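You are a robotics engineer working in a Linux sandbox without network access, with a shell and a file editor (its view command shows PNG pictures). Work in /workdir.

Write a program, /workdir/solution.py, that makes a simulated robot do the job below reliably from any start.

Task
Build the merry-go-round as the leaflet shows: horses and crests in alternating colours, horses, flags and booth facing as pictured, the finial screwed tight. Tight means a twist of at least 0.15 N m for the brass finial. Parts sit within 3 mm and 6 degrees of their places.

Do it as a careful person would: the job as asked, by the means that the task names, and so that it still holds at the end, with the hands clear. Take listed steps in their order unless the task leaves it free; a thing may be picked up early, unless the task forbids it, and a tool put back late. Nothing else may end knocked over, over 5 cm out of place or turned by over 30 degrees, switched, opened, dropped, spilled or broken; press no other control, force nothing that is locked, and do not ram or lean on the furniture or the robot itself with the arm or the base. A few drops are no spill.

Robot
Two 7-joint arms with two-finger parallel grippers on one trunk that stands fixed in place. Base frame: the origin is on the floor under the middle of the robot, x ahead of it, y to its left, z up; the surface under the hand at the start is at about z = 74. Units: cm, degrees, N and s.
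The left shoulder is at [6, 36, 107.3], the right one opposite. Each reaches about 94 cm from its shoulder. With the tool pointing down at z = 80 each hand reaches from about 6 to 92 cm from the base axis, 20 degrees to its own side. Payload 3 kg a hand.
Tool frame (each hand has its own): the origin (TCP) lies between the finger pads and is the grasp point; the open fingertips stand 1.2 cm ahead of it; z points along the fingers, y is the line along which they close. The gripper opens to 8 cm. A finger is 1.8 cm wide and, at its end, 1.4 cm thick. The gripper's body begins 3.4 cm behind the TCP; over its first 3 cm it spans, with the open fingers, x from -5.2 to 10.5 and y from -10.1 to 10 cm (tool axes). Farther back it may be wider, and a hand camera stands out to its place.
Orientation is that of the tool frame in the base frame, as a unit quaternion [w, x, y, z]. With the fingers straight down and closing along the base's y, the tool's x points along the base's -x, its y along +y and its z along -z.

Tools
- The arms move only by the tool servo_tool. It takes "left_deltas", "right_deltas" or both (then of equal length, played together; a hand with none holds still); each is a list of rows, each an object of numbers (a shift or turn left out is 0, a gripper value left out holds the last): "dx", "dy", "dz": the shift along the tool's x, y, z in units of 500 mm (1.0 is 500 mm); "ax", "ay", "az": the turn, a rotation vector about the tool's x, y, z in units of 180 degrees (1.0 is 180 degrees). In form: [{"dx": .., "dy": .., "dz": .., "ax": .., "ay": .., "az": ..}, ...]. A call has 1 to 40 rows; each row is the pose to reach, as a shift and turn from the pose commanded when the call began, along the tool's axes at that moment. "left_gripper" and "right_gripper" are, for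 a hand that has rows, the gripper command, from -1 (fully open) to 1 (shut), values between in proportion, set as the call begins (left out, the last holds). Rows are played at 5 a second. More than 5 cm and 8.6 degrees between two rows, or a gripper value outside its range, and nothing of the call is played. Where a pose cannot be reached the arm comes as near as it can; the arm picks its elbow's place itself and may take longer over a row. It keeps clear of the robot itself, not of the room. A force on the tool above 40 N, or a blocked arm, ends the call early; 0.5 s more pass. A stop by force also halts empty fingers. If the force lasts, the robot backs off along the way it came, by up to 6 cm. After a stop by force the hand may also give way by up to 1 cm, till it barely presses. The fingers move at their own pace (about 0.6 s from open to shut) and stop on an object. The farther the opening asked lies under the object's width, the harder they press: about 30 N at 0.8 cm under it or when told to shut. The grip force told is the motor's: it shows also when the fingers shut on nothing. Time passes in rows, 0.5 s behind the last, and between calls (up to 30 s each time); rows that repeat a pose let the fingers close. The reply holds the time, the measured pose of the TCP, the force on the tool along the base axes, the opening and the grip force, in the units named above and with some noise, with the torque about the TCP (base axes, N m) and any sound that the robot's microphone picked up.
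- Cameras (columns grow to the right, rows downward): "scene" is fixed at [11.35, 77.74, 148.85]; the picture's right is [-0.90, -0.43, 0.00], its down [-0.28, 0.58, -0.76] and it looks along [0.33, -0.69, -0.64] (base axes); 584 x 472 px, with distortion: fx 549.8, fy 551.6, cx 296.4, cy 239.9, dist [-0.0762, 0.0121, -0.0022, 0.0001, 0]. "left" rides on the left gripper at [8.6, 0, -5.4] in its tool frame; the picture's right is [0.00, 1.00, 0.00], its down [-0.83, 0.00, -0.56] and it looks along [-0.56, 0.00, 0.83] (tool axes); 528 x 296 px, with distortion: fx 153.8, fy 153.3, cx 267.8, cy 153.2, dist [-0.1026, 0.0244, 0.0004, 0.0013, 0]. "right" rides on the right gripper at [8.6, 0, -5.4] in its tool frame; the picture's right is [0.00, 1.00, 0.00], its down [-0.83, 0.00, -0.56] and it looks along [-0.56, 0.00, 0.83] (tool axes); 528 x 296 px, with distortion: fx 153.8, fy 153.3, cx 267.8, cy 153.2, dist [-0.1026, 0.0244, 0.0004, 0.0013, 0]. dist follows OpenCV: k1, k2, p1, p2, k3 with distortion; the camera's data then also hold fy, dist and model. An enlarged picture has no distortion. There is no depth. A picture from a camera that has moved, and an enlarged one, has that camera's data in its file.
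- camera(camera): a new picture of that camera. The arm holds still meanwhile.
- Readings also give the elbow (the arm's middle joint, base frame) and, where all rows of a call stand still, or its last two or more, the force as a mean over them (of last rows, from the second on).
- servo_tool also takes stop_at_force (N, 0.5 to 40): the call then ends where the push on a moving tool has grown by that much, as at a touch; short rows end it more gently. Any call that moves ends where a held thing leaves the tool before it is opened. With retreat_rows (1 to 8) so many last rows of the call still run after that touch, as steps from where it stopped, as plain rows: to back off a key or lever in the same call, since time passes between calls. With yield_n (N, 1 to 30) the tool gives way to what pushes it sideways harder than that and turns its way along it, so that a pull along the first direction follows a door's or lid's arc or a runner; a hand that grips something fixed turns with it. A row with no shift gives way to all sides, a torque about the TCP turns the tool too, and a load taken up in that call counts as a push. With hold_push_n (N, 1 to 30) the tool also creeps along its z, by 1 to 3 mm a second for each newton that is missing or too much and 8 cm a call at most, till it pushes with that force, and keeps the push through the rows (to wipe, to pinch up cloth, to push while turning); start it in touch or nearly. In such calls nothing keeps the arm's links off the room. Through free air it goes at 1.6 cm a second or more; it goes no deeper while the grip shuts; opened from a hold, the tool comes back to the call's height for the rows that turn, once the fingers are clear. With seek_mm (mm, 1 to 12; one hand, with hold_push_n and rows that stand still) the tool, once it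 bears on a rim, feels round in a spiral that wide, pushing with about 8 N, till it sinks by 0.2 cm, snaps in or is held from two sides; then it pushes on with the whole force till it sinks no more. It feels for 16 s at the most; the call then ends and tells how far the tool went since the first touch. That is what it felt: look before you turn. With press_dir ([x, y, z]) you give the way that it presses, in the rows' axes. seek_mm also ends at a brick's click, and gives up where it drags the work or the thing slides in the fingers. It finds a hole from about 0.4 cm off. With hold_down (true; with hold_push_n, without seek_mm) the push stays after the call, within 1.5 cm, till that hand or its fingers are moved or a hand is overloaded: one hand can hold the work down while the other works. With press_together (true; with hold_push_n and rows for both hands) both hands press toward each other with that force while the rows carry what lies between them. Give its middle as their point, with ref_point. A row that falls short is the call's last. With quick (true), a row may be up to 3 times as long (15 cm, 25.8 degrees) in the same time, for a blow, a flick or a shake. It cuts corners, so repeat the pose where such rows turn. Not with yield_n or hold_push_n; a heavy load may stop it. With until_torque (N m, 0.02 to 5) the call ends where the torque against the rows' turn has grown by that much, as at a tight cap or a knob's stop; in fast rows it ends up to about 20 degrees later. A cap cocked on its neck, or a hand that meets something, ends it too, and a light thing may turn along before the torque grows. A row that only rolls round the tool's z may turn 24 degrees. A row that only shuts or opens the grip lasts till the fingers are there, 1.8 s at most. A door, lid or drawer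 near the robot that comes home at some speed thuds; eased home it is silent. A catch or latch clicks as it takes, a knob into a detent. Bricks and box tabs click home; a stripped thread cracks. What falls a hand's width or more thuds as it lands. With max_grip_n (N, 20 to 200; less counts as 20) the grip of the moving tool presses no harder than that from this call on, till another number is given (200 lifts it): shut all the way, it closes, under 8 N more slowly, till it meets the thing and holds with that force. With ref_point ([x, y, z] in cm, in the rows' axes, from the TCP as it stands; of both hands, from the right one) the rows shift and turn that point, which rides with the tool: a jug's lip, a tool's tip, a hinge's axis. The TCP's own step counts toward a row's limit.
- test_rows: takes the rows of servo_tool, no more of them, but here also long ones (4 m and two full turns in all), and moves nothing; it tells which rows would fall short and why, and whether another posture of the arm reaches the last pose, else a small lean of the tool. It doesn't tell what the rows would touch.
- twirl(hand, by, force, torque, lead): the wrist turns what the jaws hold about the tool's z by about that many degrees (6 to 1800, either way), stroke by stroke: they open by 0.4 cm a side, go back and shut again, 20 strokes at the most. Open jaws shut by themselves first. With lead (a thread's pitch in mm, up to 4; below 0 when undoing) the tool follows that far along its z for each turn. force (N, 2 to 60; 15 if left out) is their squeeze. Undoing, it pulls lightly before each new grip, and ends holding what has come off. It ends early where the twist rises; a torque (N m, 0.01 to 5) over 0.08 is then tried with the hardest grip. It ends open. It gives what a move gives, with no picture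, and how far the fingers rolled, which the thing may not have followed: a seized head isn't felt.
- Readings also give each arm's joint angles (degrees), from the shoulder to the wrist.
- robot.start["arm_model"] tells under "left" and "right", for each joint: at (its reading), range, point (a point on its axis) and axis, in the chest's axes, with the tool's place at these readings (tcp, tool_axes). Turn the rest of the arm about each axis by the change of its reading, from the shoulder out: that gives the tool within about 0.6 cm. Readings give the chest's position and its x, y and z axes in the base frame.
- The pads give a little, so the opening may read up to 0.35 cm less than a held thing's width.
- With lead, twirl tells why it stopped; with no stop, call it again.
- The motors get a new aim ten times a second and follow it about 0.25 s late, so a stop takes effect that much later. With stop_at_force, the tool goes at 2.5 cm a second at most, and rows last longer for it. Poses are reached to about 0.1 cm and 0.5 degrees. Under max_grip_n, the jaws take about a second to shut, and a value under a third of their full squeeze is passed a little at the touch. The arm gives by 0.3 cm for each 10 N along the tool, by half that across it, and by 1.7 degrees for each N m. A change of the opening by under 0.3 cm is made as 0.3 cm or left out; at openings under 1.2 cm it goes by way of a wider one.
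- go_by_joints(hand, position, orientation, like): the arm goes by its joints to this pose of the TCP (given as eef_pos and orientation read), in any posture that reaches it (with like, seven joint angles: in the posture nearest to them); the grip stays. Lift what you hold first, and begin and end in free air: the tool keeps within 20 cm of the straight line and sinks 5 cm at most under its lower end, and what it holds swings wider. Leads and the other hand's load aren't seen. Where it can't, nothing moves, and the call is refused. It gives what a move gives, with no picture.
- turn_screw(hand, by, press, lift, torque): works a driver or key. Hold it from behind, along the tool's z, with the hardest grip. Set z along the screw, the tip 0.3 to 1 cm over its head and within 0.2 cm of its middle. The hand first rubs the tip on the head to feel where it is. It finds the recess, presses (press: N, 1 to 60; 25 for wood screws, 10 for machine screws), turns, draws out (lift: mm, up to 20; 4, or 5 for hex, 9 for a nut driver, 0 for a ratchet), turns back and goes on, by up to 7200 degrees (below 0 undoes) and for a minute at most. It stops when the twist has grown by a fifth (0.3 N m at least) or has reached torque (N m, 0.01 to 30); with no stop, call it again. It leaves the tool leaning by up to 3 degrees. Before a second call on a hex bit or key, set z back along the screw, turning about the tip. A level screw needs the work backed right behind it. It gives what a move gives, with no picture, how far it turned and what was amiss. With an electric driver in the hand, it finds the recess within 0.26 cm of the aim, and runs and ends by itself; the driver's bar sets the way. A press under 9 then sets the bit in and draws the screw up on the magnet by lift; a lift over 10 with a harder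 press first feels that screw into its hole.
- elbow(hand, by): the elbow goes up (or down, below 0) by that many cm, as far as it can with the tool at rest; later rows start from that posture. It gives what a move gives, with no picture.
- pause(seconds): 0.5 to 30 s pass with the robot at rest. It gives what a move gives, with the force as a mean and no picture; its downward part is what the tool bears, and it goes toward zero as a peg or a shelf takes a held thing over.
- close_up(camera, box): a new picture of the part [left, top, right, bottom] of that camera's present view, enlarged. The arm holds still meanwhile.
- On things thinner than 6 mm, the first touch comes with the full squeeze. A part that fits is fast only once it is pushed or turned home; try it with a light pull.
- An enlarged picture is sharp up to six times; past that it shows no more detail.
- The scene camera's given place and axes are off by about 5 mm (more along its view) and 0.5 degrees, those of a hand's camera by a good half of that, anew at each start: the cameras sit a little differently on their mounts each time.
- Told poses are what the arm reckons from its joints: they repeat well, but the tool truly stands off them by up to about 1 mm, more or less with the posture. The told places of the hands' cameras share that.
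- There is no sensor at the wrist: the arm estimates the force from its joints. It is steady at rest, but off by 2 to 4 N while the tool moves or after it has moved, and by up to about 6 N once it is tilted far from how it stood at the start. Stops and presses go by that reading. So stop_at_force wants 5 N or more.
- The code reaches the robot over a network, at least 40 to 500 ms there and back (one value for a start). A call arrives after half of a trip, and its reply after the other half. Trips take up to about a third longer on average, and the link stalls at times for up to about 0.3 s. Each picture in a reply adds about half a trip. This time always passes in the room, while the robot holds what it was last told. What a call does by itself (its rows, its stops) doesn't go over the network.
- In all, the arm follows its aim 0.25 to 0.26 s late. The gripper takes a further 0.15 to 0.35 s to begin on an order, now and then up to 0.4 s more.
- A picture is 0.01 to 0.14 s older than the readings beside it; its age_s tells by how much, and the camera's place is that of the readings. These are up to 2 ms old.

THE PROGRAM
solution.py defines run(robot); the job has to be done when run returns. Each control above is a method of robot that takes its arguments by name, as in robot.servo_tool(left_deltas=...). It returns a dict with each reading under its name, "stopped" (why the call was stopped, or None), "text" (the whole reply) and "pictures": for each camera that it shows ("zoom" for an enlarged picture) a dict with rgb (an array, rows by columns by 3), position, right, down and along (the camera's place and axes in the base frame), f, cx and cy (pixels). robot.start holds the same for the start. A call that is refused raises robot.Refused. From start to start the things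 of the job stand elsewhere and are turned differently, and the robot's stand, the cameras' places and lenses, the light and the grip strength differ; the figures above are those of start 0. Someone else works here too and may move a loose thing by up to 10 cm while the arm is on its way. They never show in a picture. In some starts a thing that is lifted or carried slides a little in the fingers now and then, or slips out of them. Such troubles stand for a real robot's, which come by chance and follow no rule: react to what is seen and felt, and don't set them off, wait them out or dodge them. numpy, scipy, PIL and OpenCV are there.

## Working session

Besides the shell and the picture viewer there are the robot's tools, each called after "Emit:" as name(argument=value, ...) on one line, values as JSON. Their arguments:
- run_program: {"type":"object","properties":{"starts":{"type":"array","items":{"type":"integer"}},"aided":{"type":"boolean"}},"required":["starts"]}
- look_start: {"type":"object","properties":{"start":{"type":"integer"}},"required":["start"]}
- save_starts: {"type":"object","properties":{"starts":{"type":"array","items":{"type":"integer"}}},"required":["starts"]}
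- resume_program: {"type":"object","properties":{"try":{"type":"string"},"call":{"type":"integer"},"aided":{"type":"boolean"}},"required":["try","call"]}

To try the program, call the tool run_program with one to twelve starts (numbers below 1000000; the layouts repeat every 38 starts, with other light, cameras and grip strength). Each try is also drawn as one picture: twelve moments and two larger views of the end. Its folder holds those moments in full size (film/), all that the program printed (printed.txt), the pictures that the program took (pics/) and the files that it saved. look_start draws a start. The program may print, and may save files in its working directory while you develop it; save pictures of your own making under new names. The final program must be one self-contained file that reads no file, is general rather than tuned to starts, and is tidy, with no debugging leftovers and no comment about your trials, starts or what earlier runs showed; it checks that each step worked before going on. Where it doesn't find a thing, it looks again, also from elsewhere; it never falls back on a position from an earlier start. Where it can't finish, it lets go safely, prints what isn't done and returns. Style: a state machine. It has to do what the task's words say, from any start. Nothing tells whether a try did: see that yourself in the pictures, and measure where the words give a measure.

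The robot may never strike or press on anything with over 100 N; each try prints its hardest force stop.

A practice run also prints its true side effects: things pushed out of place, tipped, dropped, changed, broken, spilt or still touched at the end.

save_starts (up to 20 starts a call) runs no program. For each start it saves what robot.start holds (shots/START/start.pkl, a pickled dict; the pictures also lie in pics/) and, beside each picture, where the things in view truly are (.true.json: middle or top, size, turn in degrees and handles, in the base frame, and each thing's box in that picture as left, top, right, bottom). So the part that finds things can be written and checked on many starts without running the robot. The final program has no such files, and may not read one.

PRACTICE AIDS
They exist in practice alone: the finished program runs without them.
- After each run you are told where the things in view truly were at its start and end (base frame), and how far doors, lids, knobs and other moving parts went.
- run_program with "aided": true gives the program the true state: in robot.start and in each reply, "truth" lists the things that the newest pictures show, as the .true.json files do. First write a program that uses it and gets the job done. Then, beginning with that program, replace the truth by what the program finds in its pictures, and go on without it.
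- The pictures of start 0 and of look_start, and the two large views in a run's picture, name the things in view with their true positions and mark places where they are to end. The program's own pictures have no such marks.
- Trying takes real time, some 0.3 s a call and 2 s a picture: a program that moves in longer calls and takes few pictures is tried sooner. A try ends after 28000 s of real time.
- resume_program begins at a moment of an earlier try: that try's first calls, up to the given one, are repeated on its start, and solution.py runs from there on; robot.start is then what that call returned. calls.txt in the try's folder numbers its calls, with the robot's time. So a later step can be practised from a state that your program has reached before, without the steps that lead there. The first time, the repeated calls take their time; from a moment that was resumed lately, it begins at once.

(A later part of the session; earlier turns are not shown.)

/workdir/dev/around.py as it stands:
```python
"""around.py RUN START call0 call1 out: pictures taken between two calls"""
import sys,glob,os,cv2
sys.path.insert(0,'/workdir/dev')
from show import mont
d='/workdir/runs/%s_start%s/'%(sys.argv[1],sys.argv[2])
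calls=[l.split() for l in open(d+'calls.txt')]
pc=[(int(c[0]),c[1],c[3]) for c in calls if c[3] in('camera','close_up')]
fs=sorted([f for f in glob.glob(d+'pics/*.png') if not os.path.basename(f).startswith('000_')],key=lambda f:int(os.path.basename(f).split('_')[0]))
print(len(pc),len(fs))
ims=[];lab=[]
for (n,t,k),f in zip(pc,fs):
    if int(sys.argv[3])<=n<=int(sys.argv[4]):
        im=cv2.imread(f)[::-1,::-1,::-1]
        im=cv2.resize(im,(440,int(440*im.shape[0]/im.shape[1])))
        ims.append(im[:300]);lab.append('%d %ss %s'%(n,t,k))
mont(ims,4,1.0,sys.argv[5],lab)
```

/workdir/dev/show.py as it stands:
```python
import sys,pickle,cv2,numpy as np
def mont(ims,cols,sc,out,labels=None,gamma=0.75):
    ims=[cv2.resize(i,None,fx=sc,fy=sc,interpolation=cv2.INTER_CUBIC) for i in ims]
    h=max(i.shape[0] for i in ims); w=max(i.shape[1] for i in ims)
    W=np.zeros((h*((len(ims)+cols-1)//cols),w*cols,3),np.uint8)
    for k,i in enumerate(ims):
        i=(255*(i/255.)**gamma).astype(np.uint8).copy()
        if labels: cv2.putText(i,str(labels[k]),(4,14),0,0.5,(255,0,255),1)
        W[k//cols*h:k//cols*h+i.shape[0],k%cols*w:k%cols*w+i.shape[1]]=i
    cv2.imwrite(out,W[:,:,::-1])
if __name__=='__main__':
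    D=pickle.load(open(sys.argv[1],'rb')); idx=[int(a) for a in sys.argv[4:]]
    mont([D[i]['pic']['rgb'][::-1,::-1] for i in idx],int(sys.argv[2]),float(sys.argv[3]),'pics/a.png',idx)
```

View /workdir/pics/f1.png

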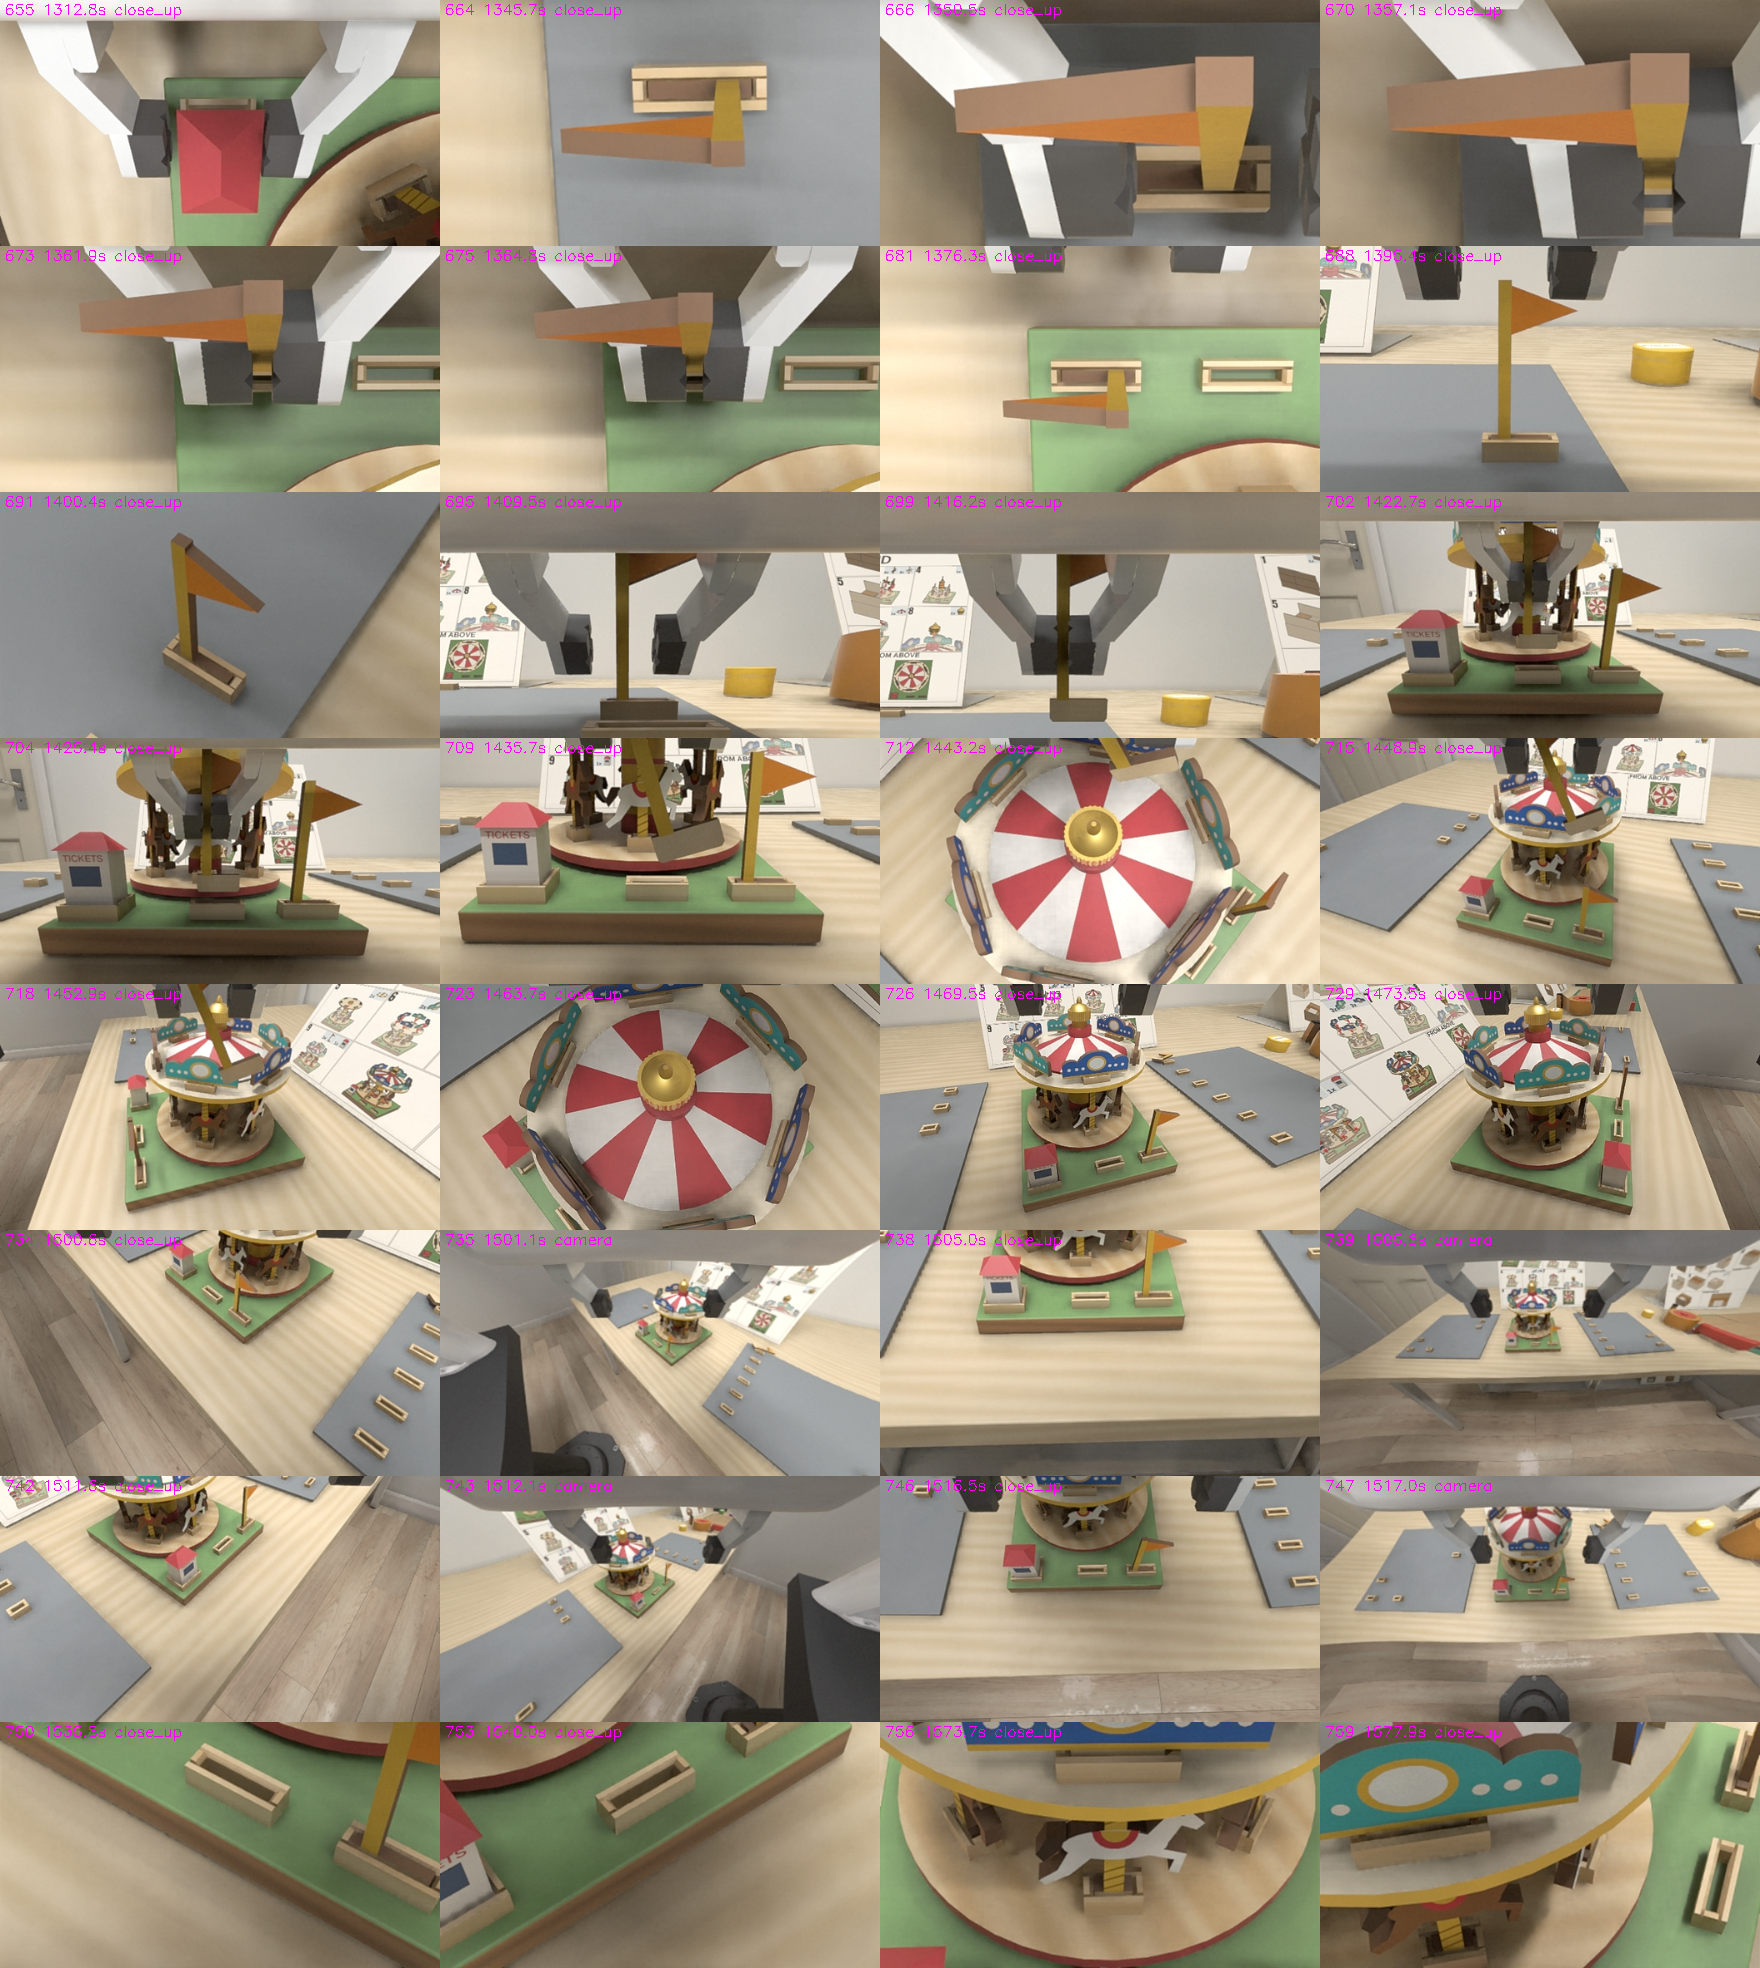

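View /workdir/pics/g1.png

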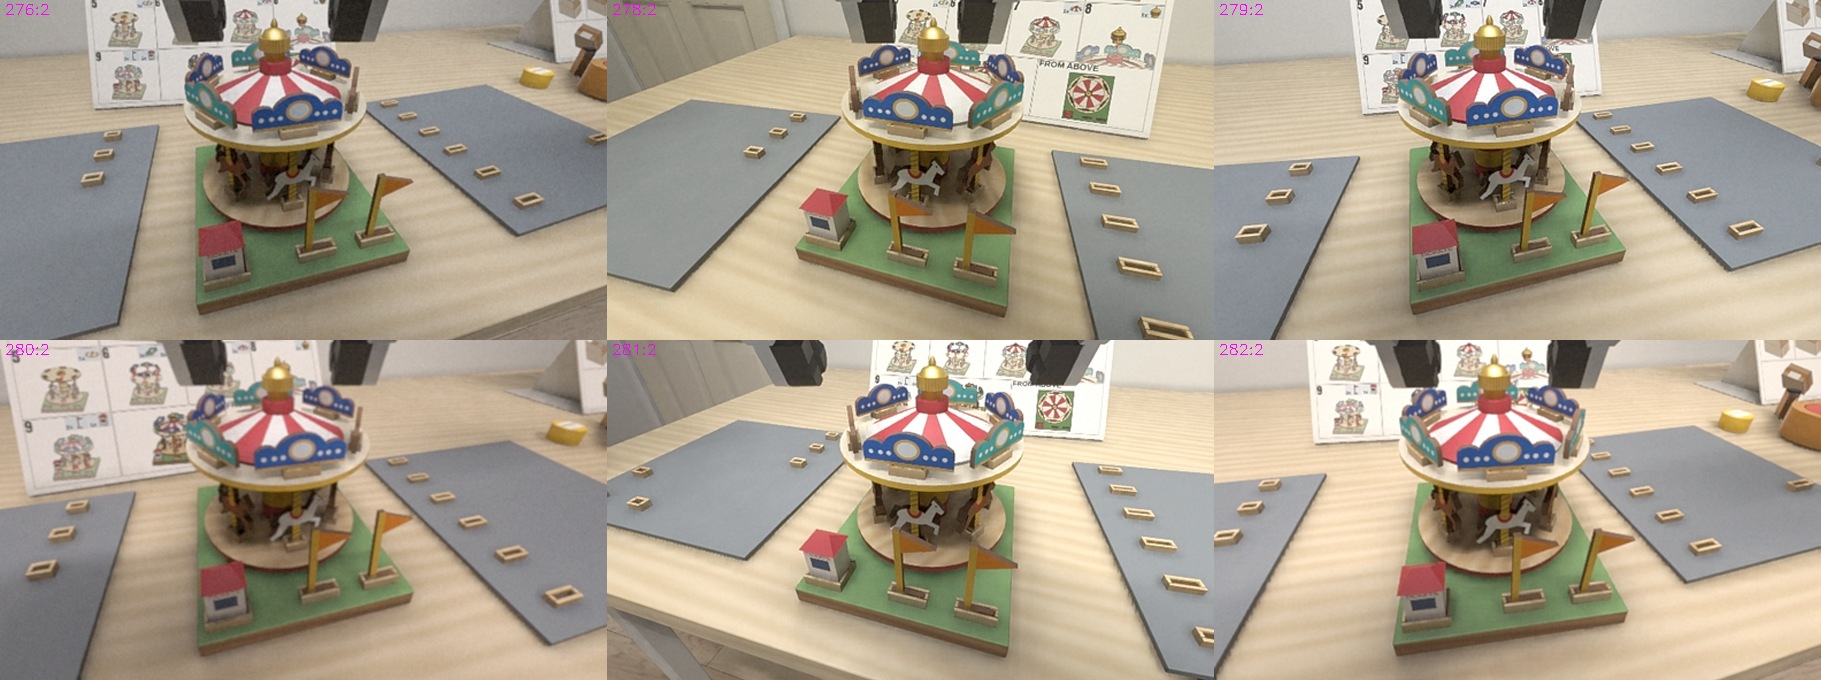

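View /workdir/pics/g2.png

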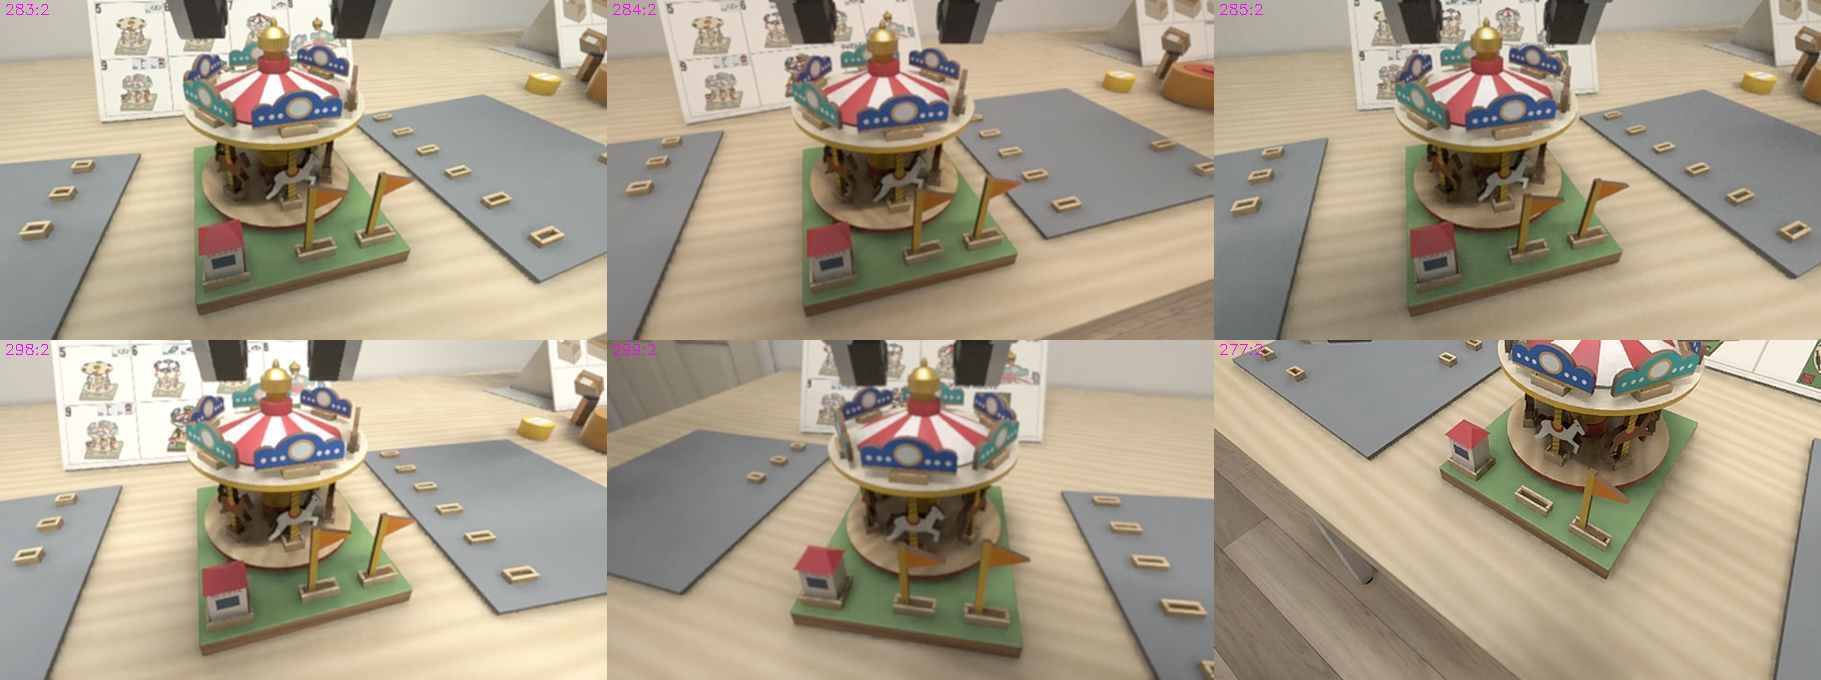

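```bash
cd /workdir && python dev/around.py 058 281 60 78 /tmp/a1.png; python dev/around.py 058 281 190 214 /tmp/a2.png; python dev/around.py 058 281 965 998 /tmp/a3.png; python dev/around.py 058 282 58 78 /tmp/a4.png; python dev/around.py 058 278 57 84 /tmp/a5.png; python dev/around.py 058 277 760 934 pics/f3.png; python - <<'EOF'
import cv2,numpy as np
def st(fs,out):
    ims=[cv2.imread(f) for f in fs]; w=max(i.shape[1] for i in ims)
    cv2.imwrite(out,np.vstack([np.pad(i,((0,14),(0,w-i.shape[1]),(0,0)),constant_values=255) for i in ims]))
st(['/tmp/a1.png','/tmp/a2.png','/tmp/a3.png'],'/workdir/pics/f1.png'); st(['/tmp/a4.png','/tmp/a5.png'],'/workdir/pics/f2.png')
im=cv2.imread('/workdir/pics/f3.png'); h=im.shape[0]; print(im.shape)
cv2.imwrite('/workdir/pics/f3.png',im[:min(h,246*8)])
EOF
```

```text
320 320
320 320
320 320
208 208
224 224
300 300
(4674, 1760, 3)
```

View /workdir/pics/f1.png

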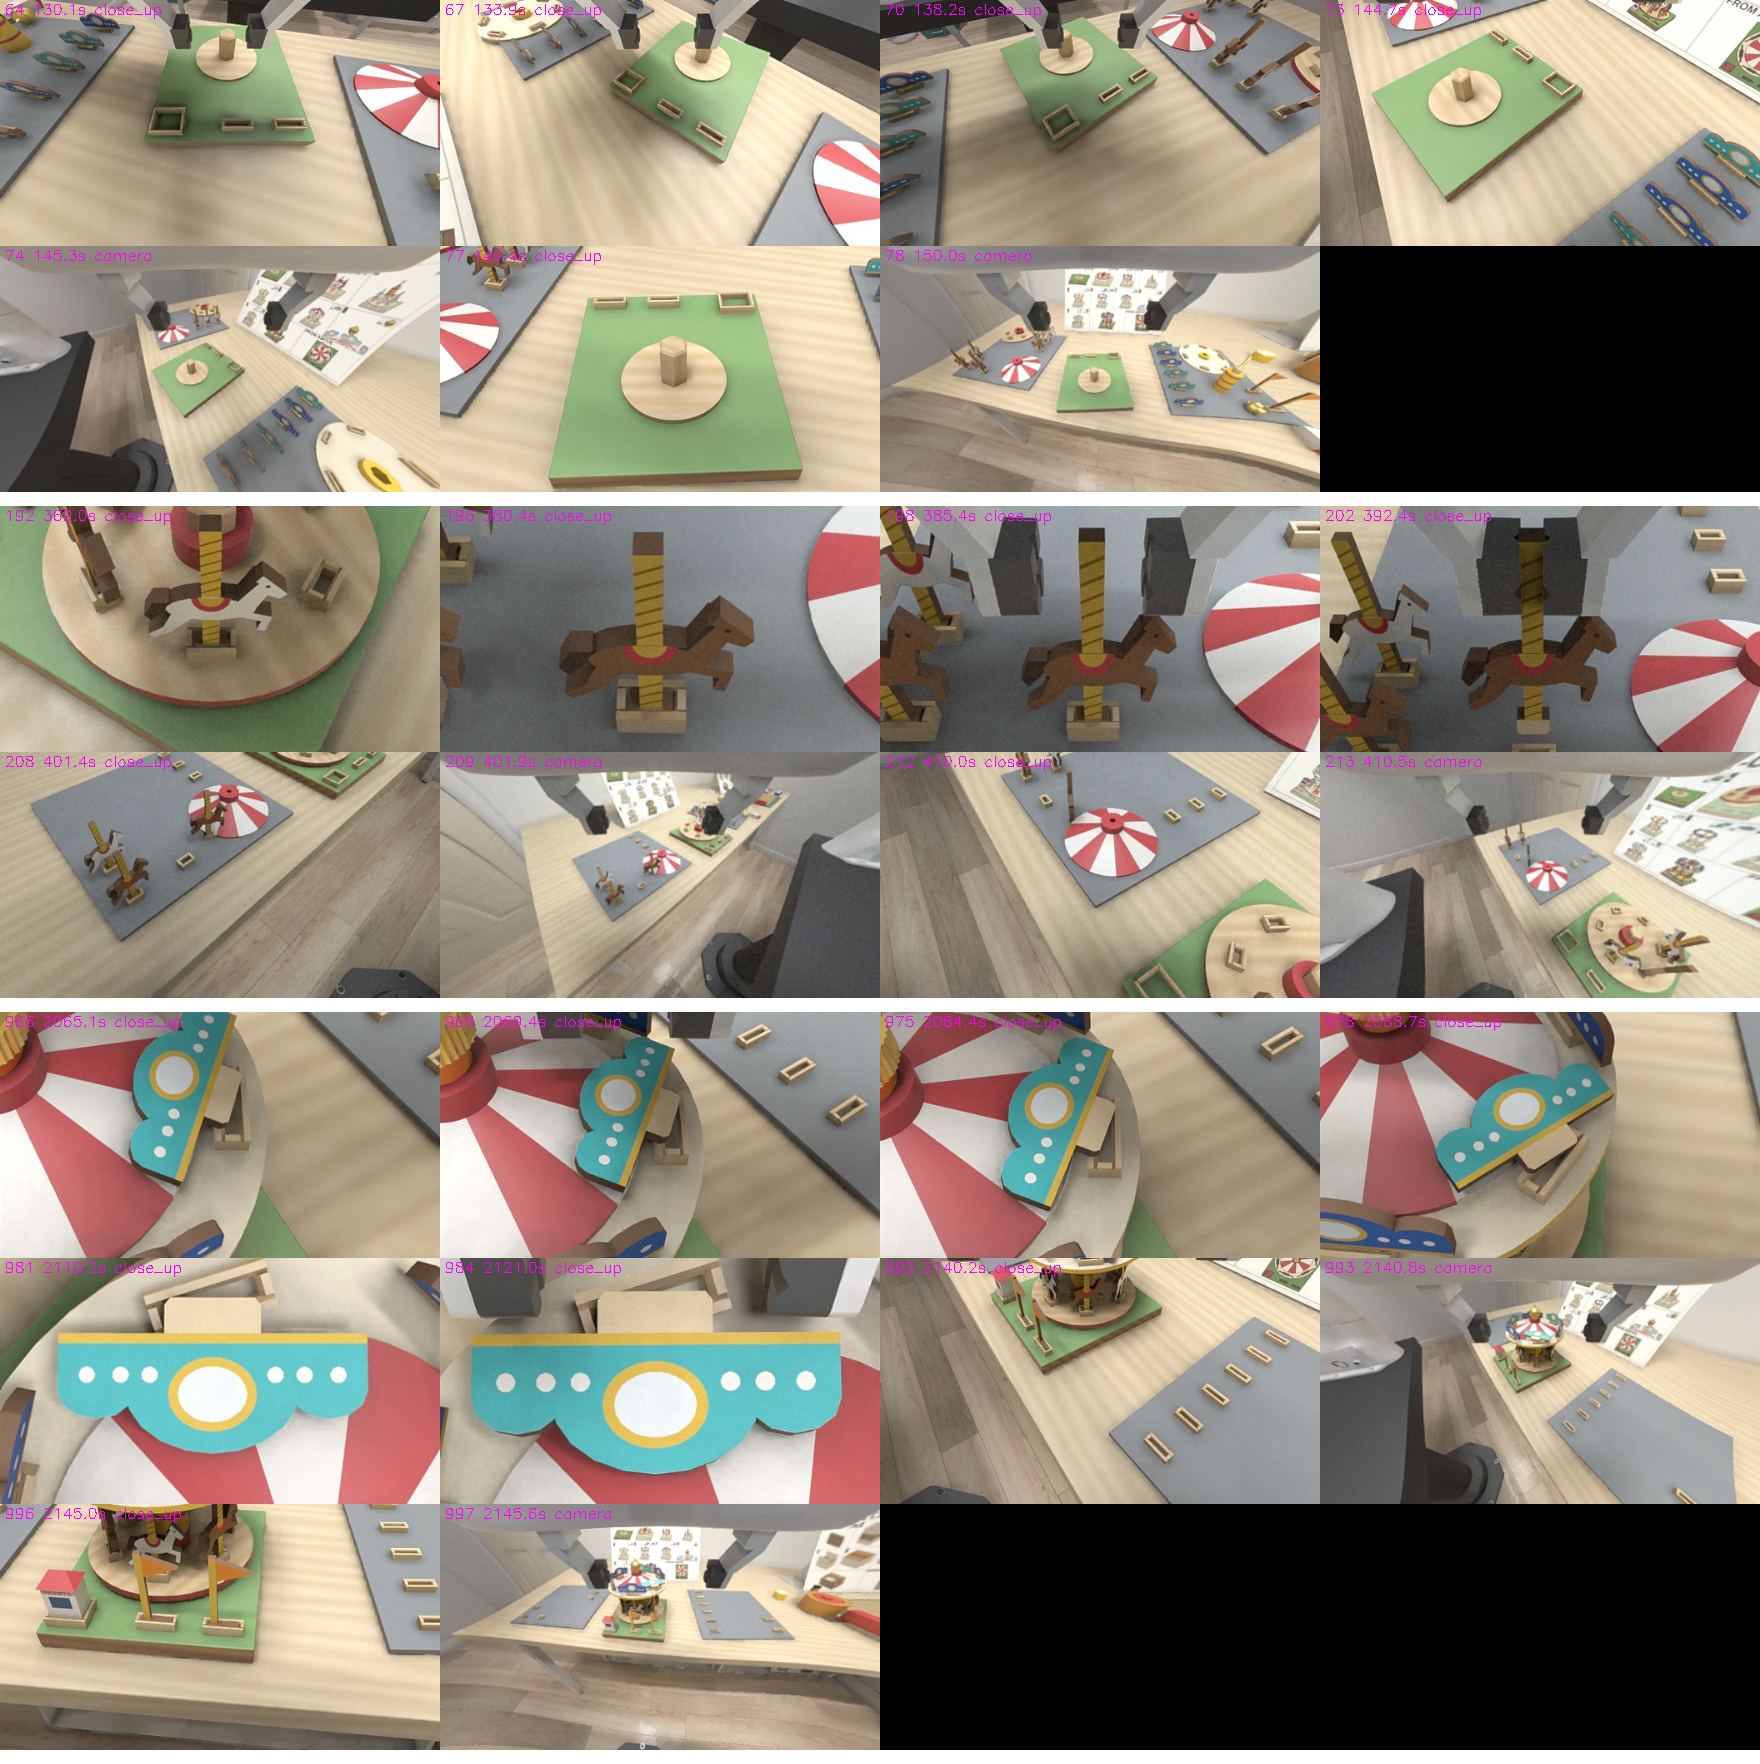

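View /workdir/pics/f2.png

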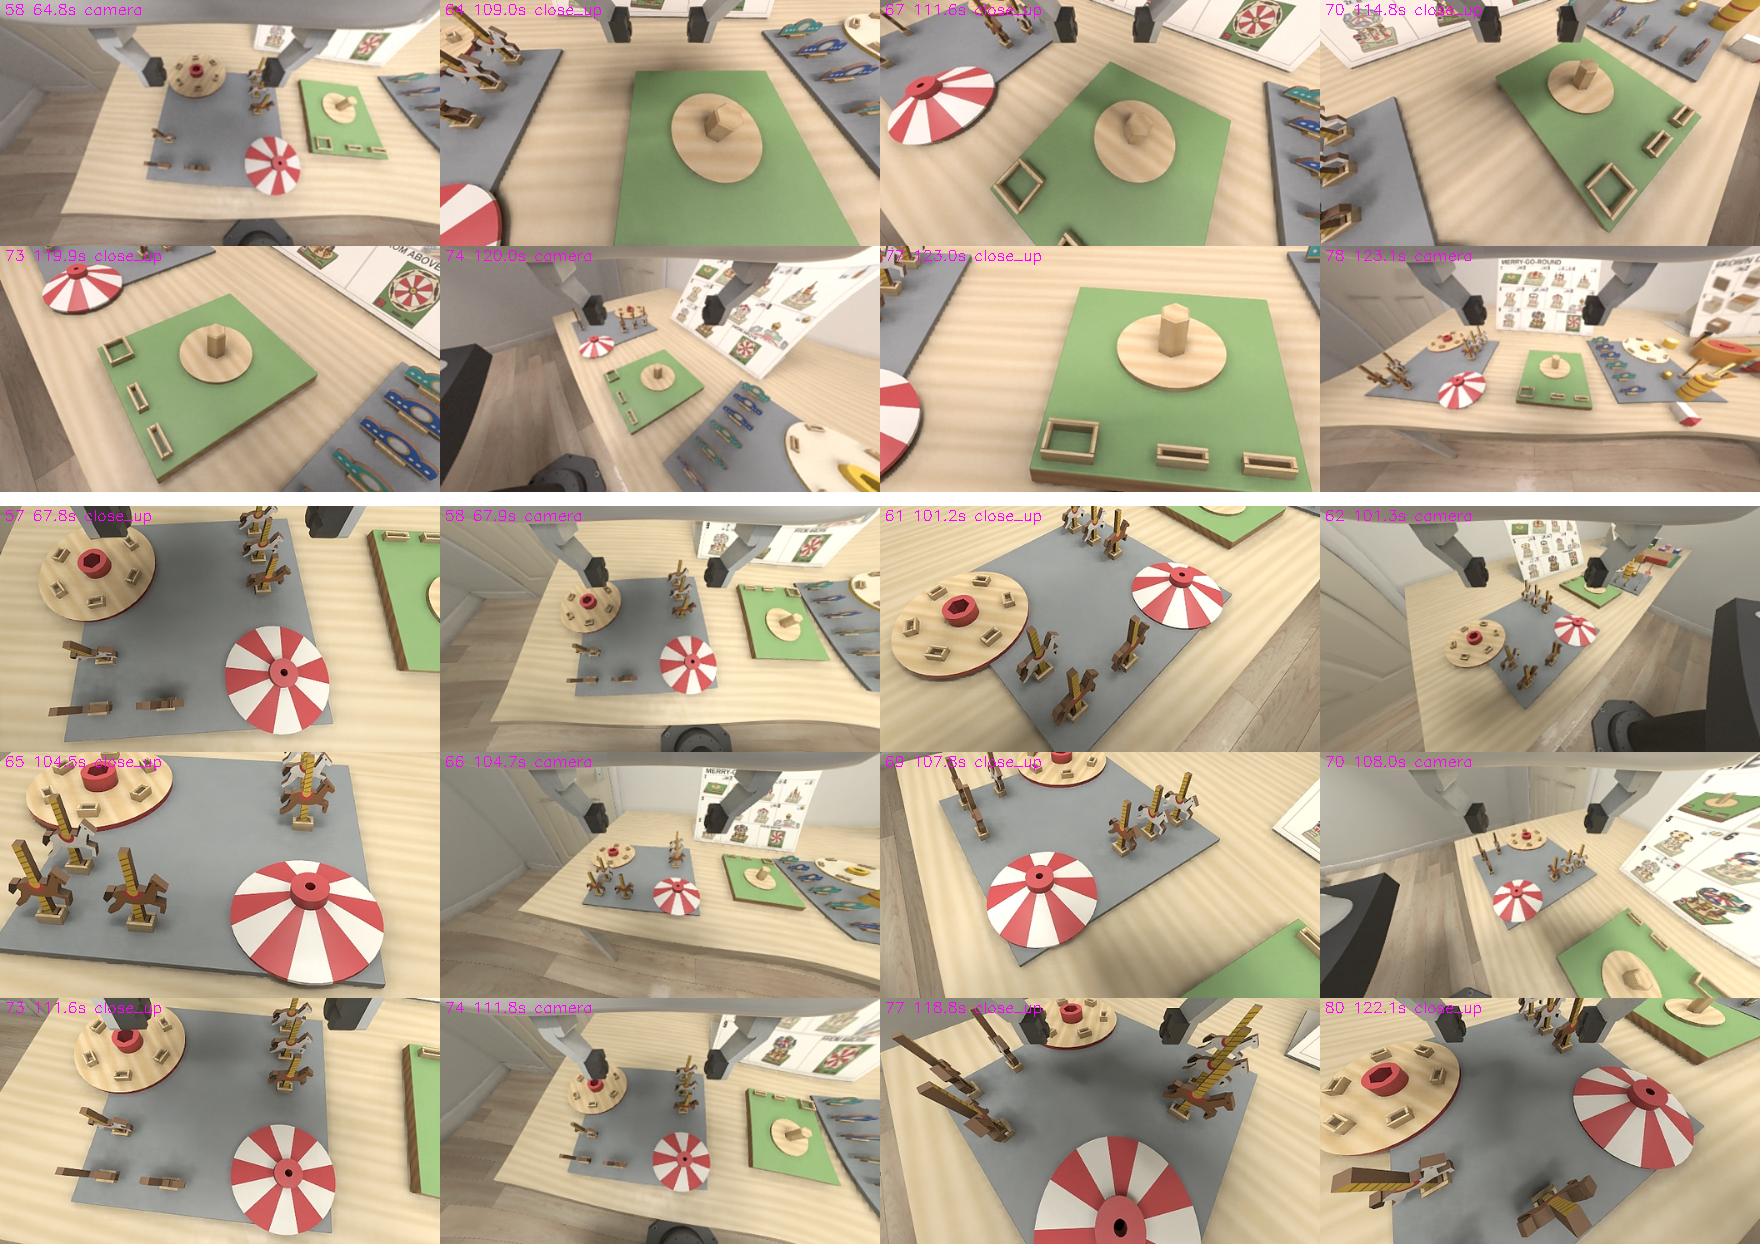

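View /workdir/pics/f3.png

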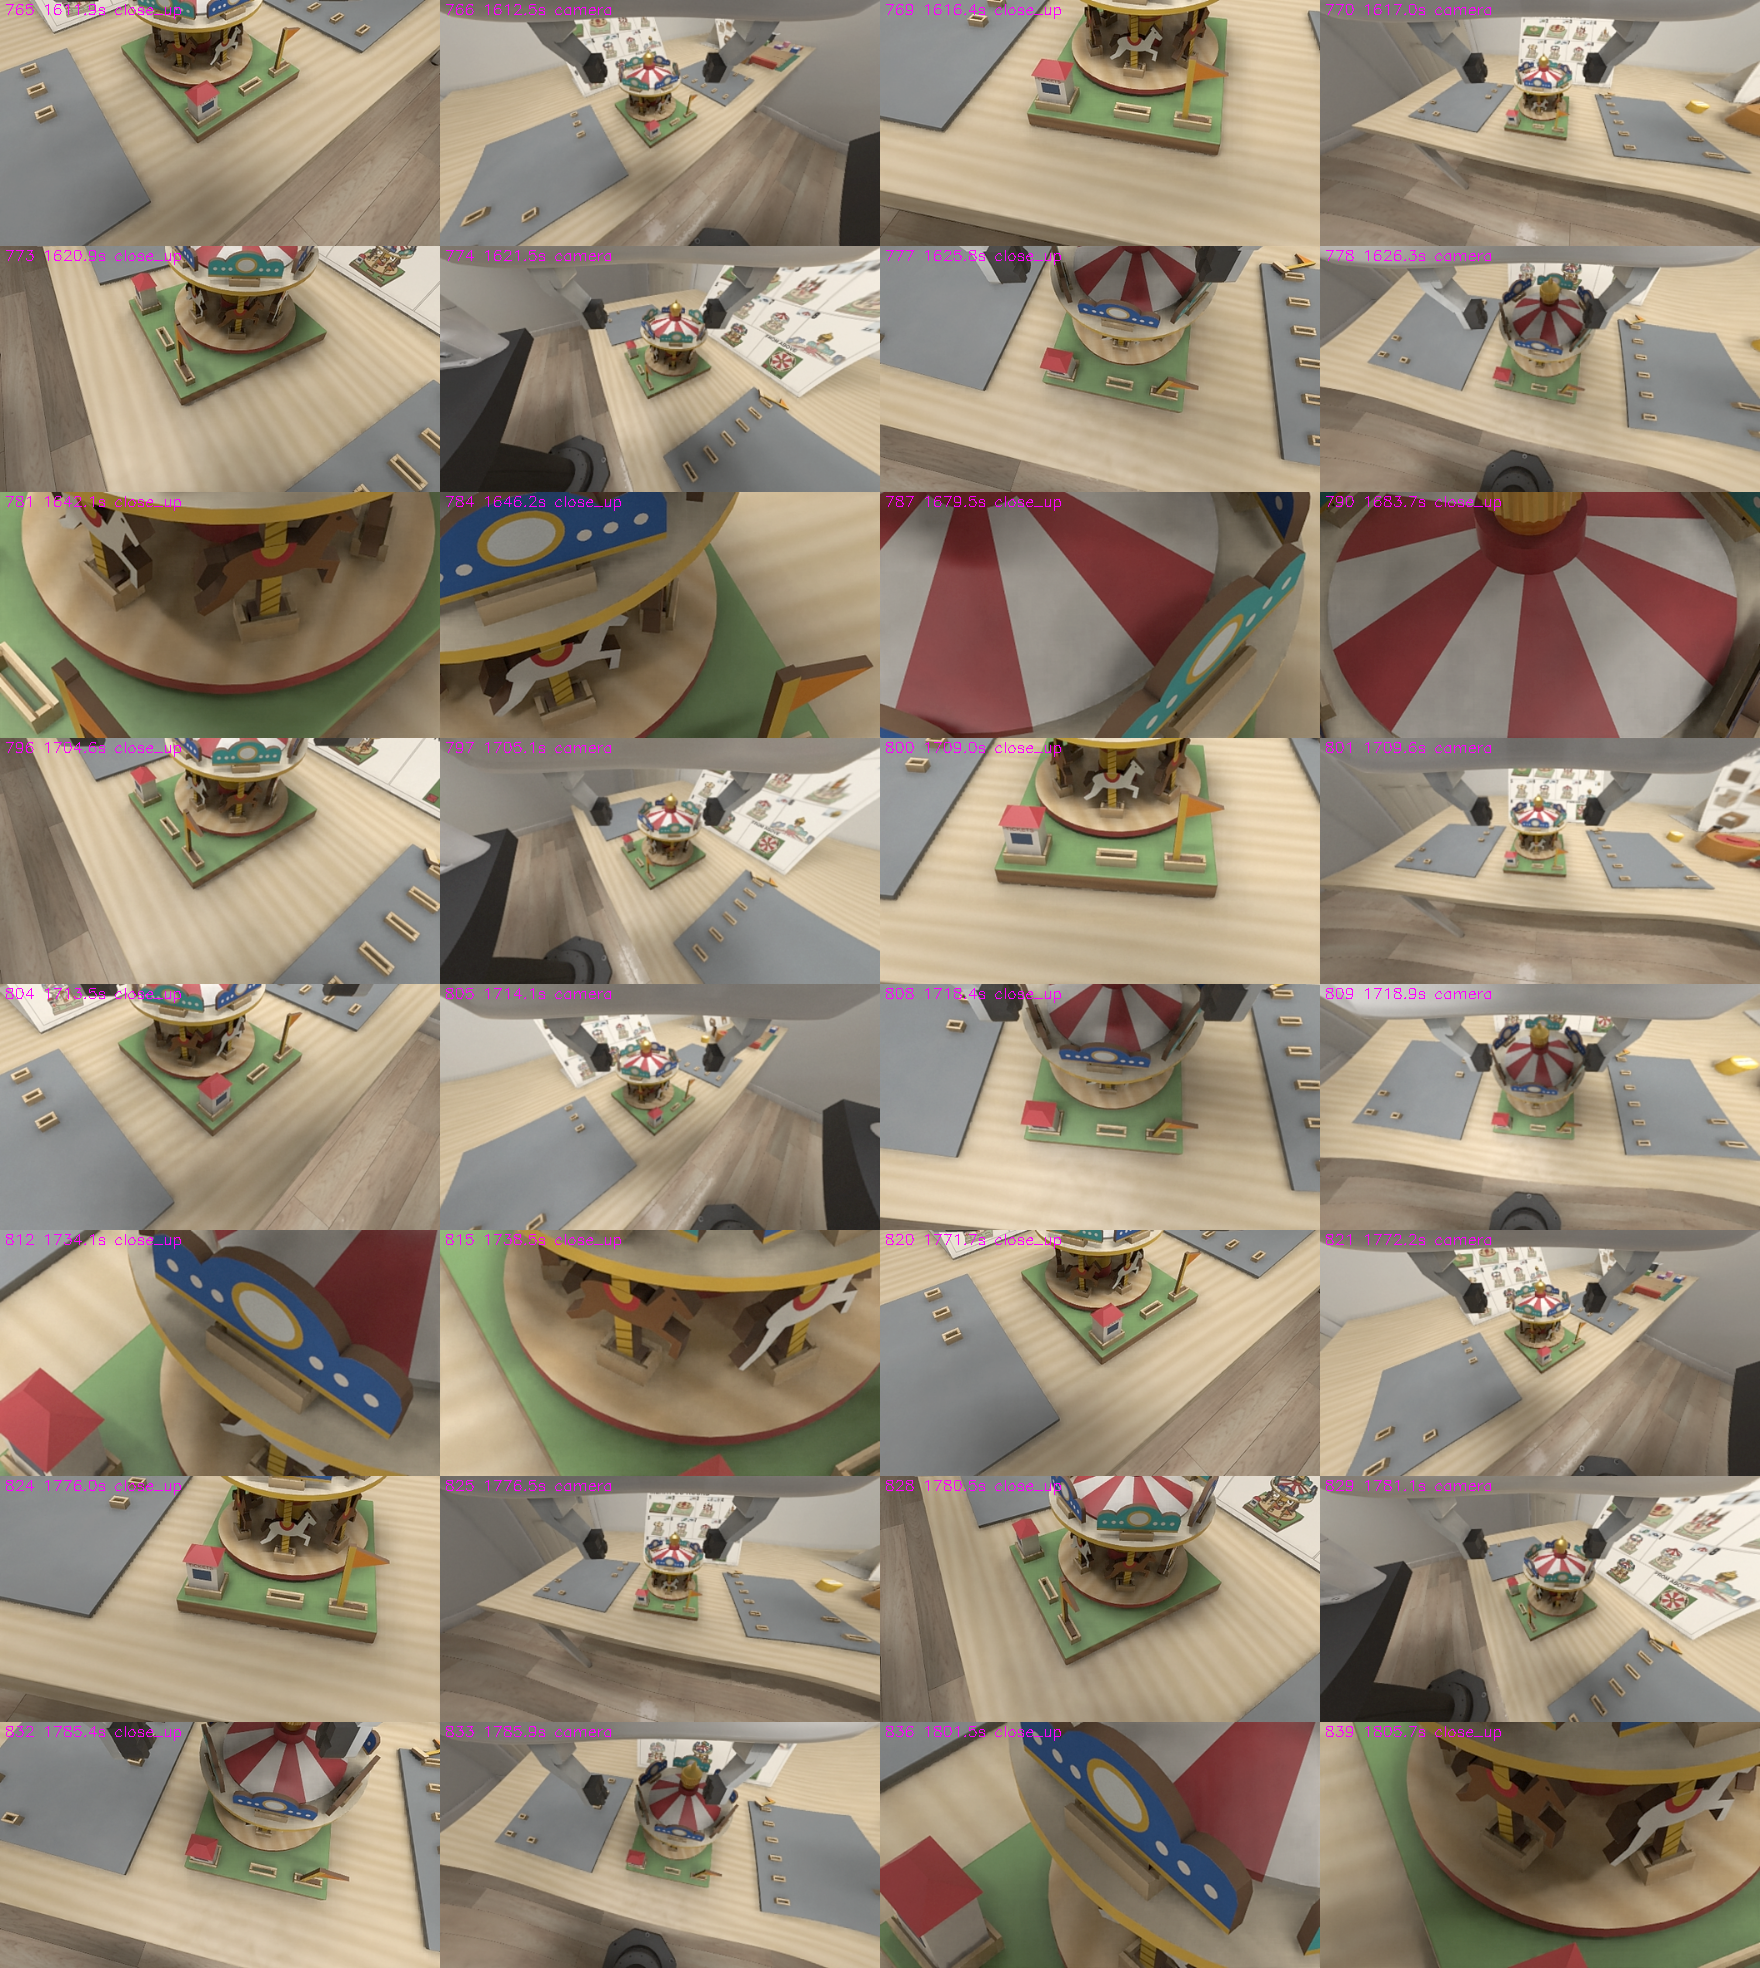

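```bash
cd /workdir && python dev/around.py 058 281 868 964 pics/f1.png; python dev/around.py 058 281 998 1075 pics/f2.png; python dev/around.py 058 277 845 934 /tmp/a.png; python - <<'EOF'
import cv2
im=cv2.imread('/tmp/a.png'); cv2.imwrite('/workdir/pics/f3.png',cv2.resize(im,None,fx=0.55,fy=0.55,interpolation=cv2.INTER_AREA))
for n in ('f1','f2'):
    im=cv2.imread('/workdir/pics/%s.png'%n); cv2.imwrite('/workdir/pics/%s.png'%n,cv2.resize(im,None,fx=0.75,fy=0.75,interpolation=cv2.INTER_AREA))
EOF
```

```text
320 320
320 320
300 300
```

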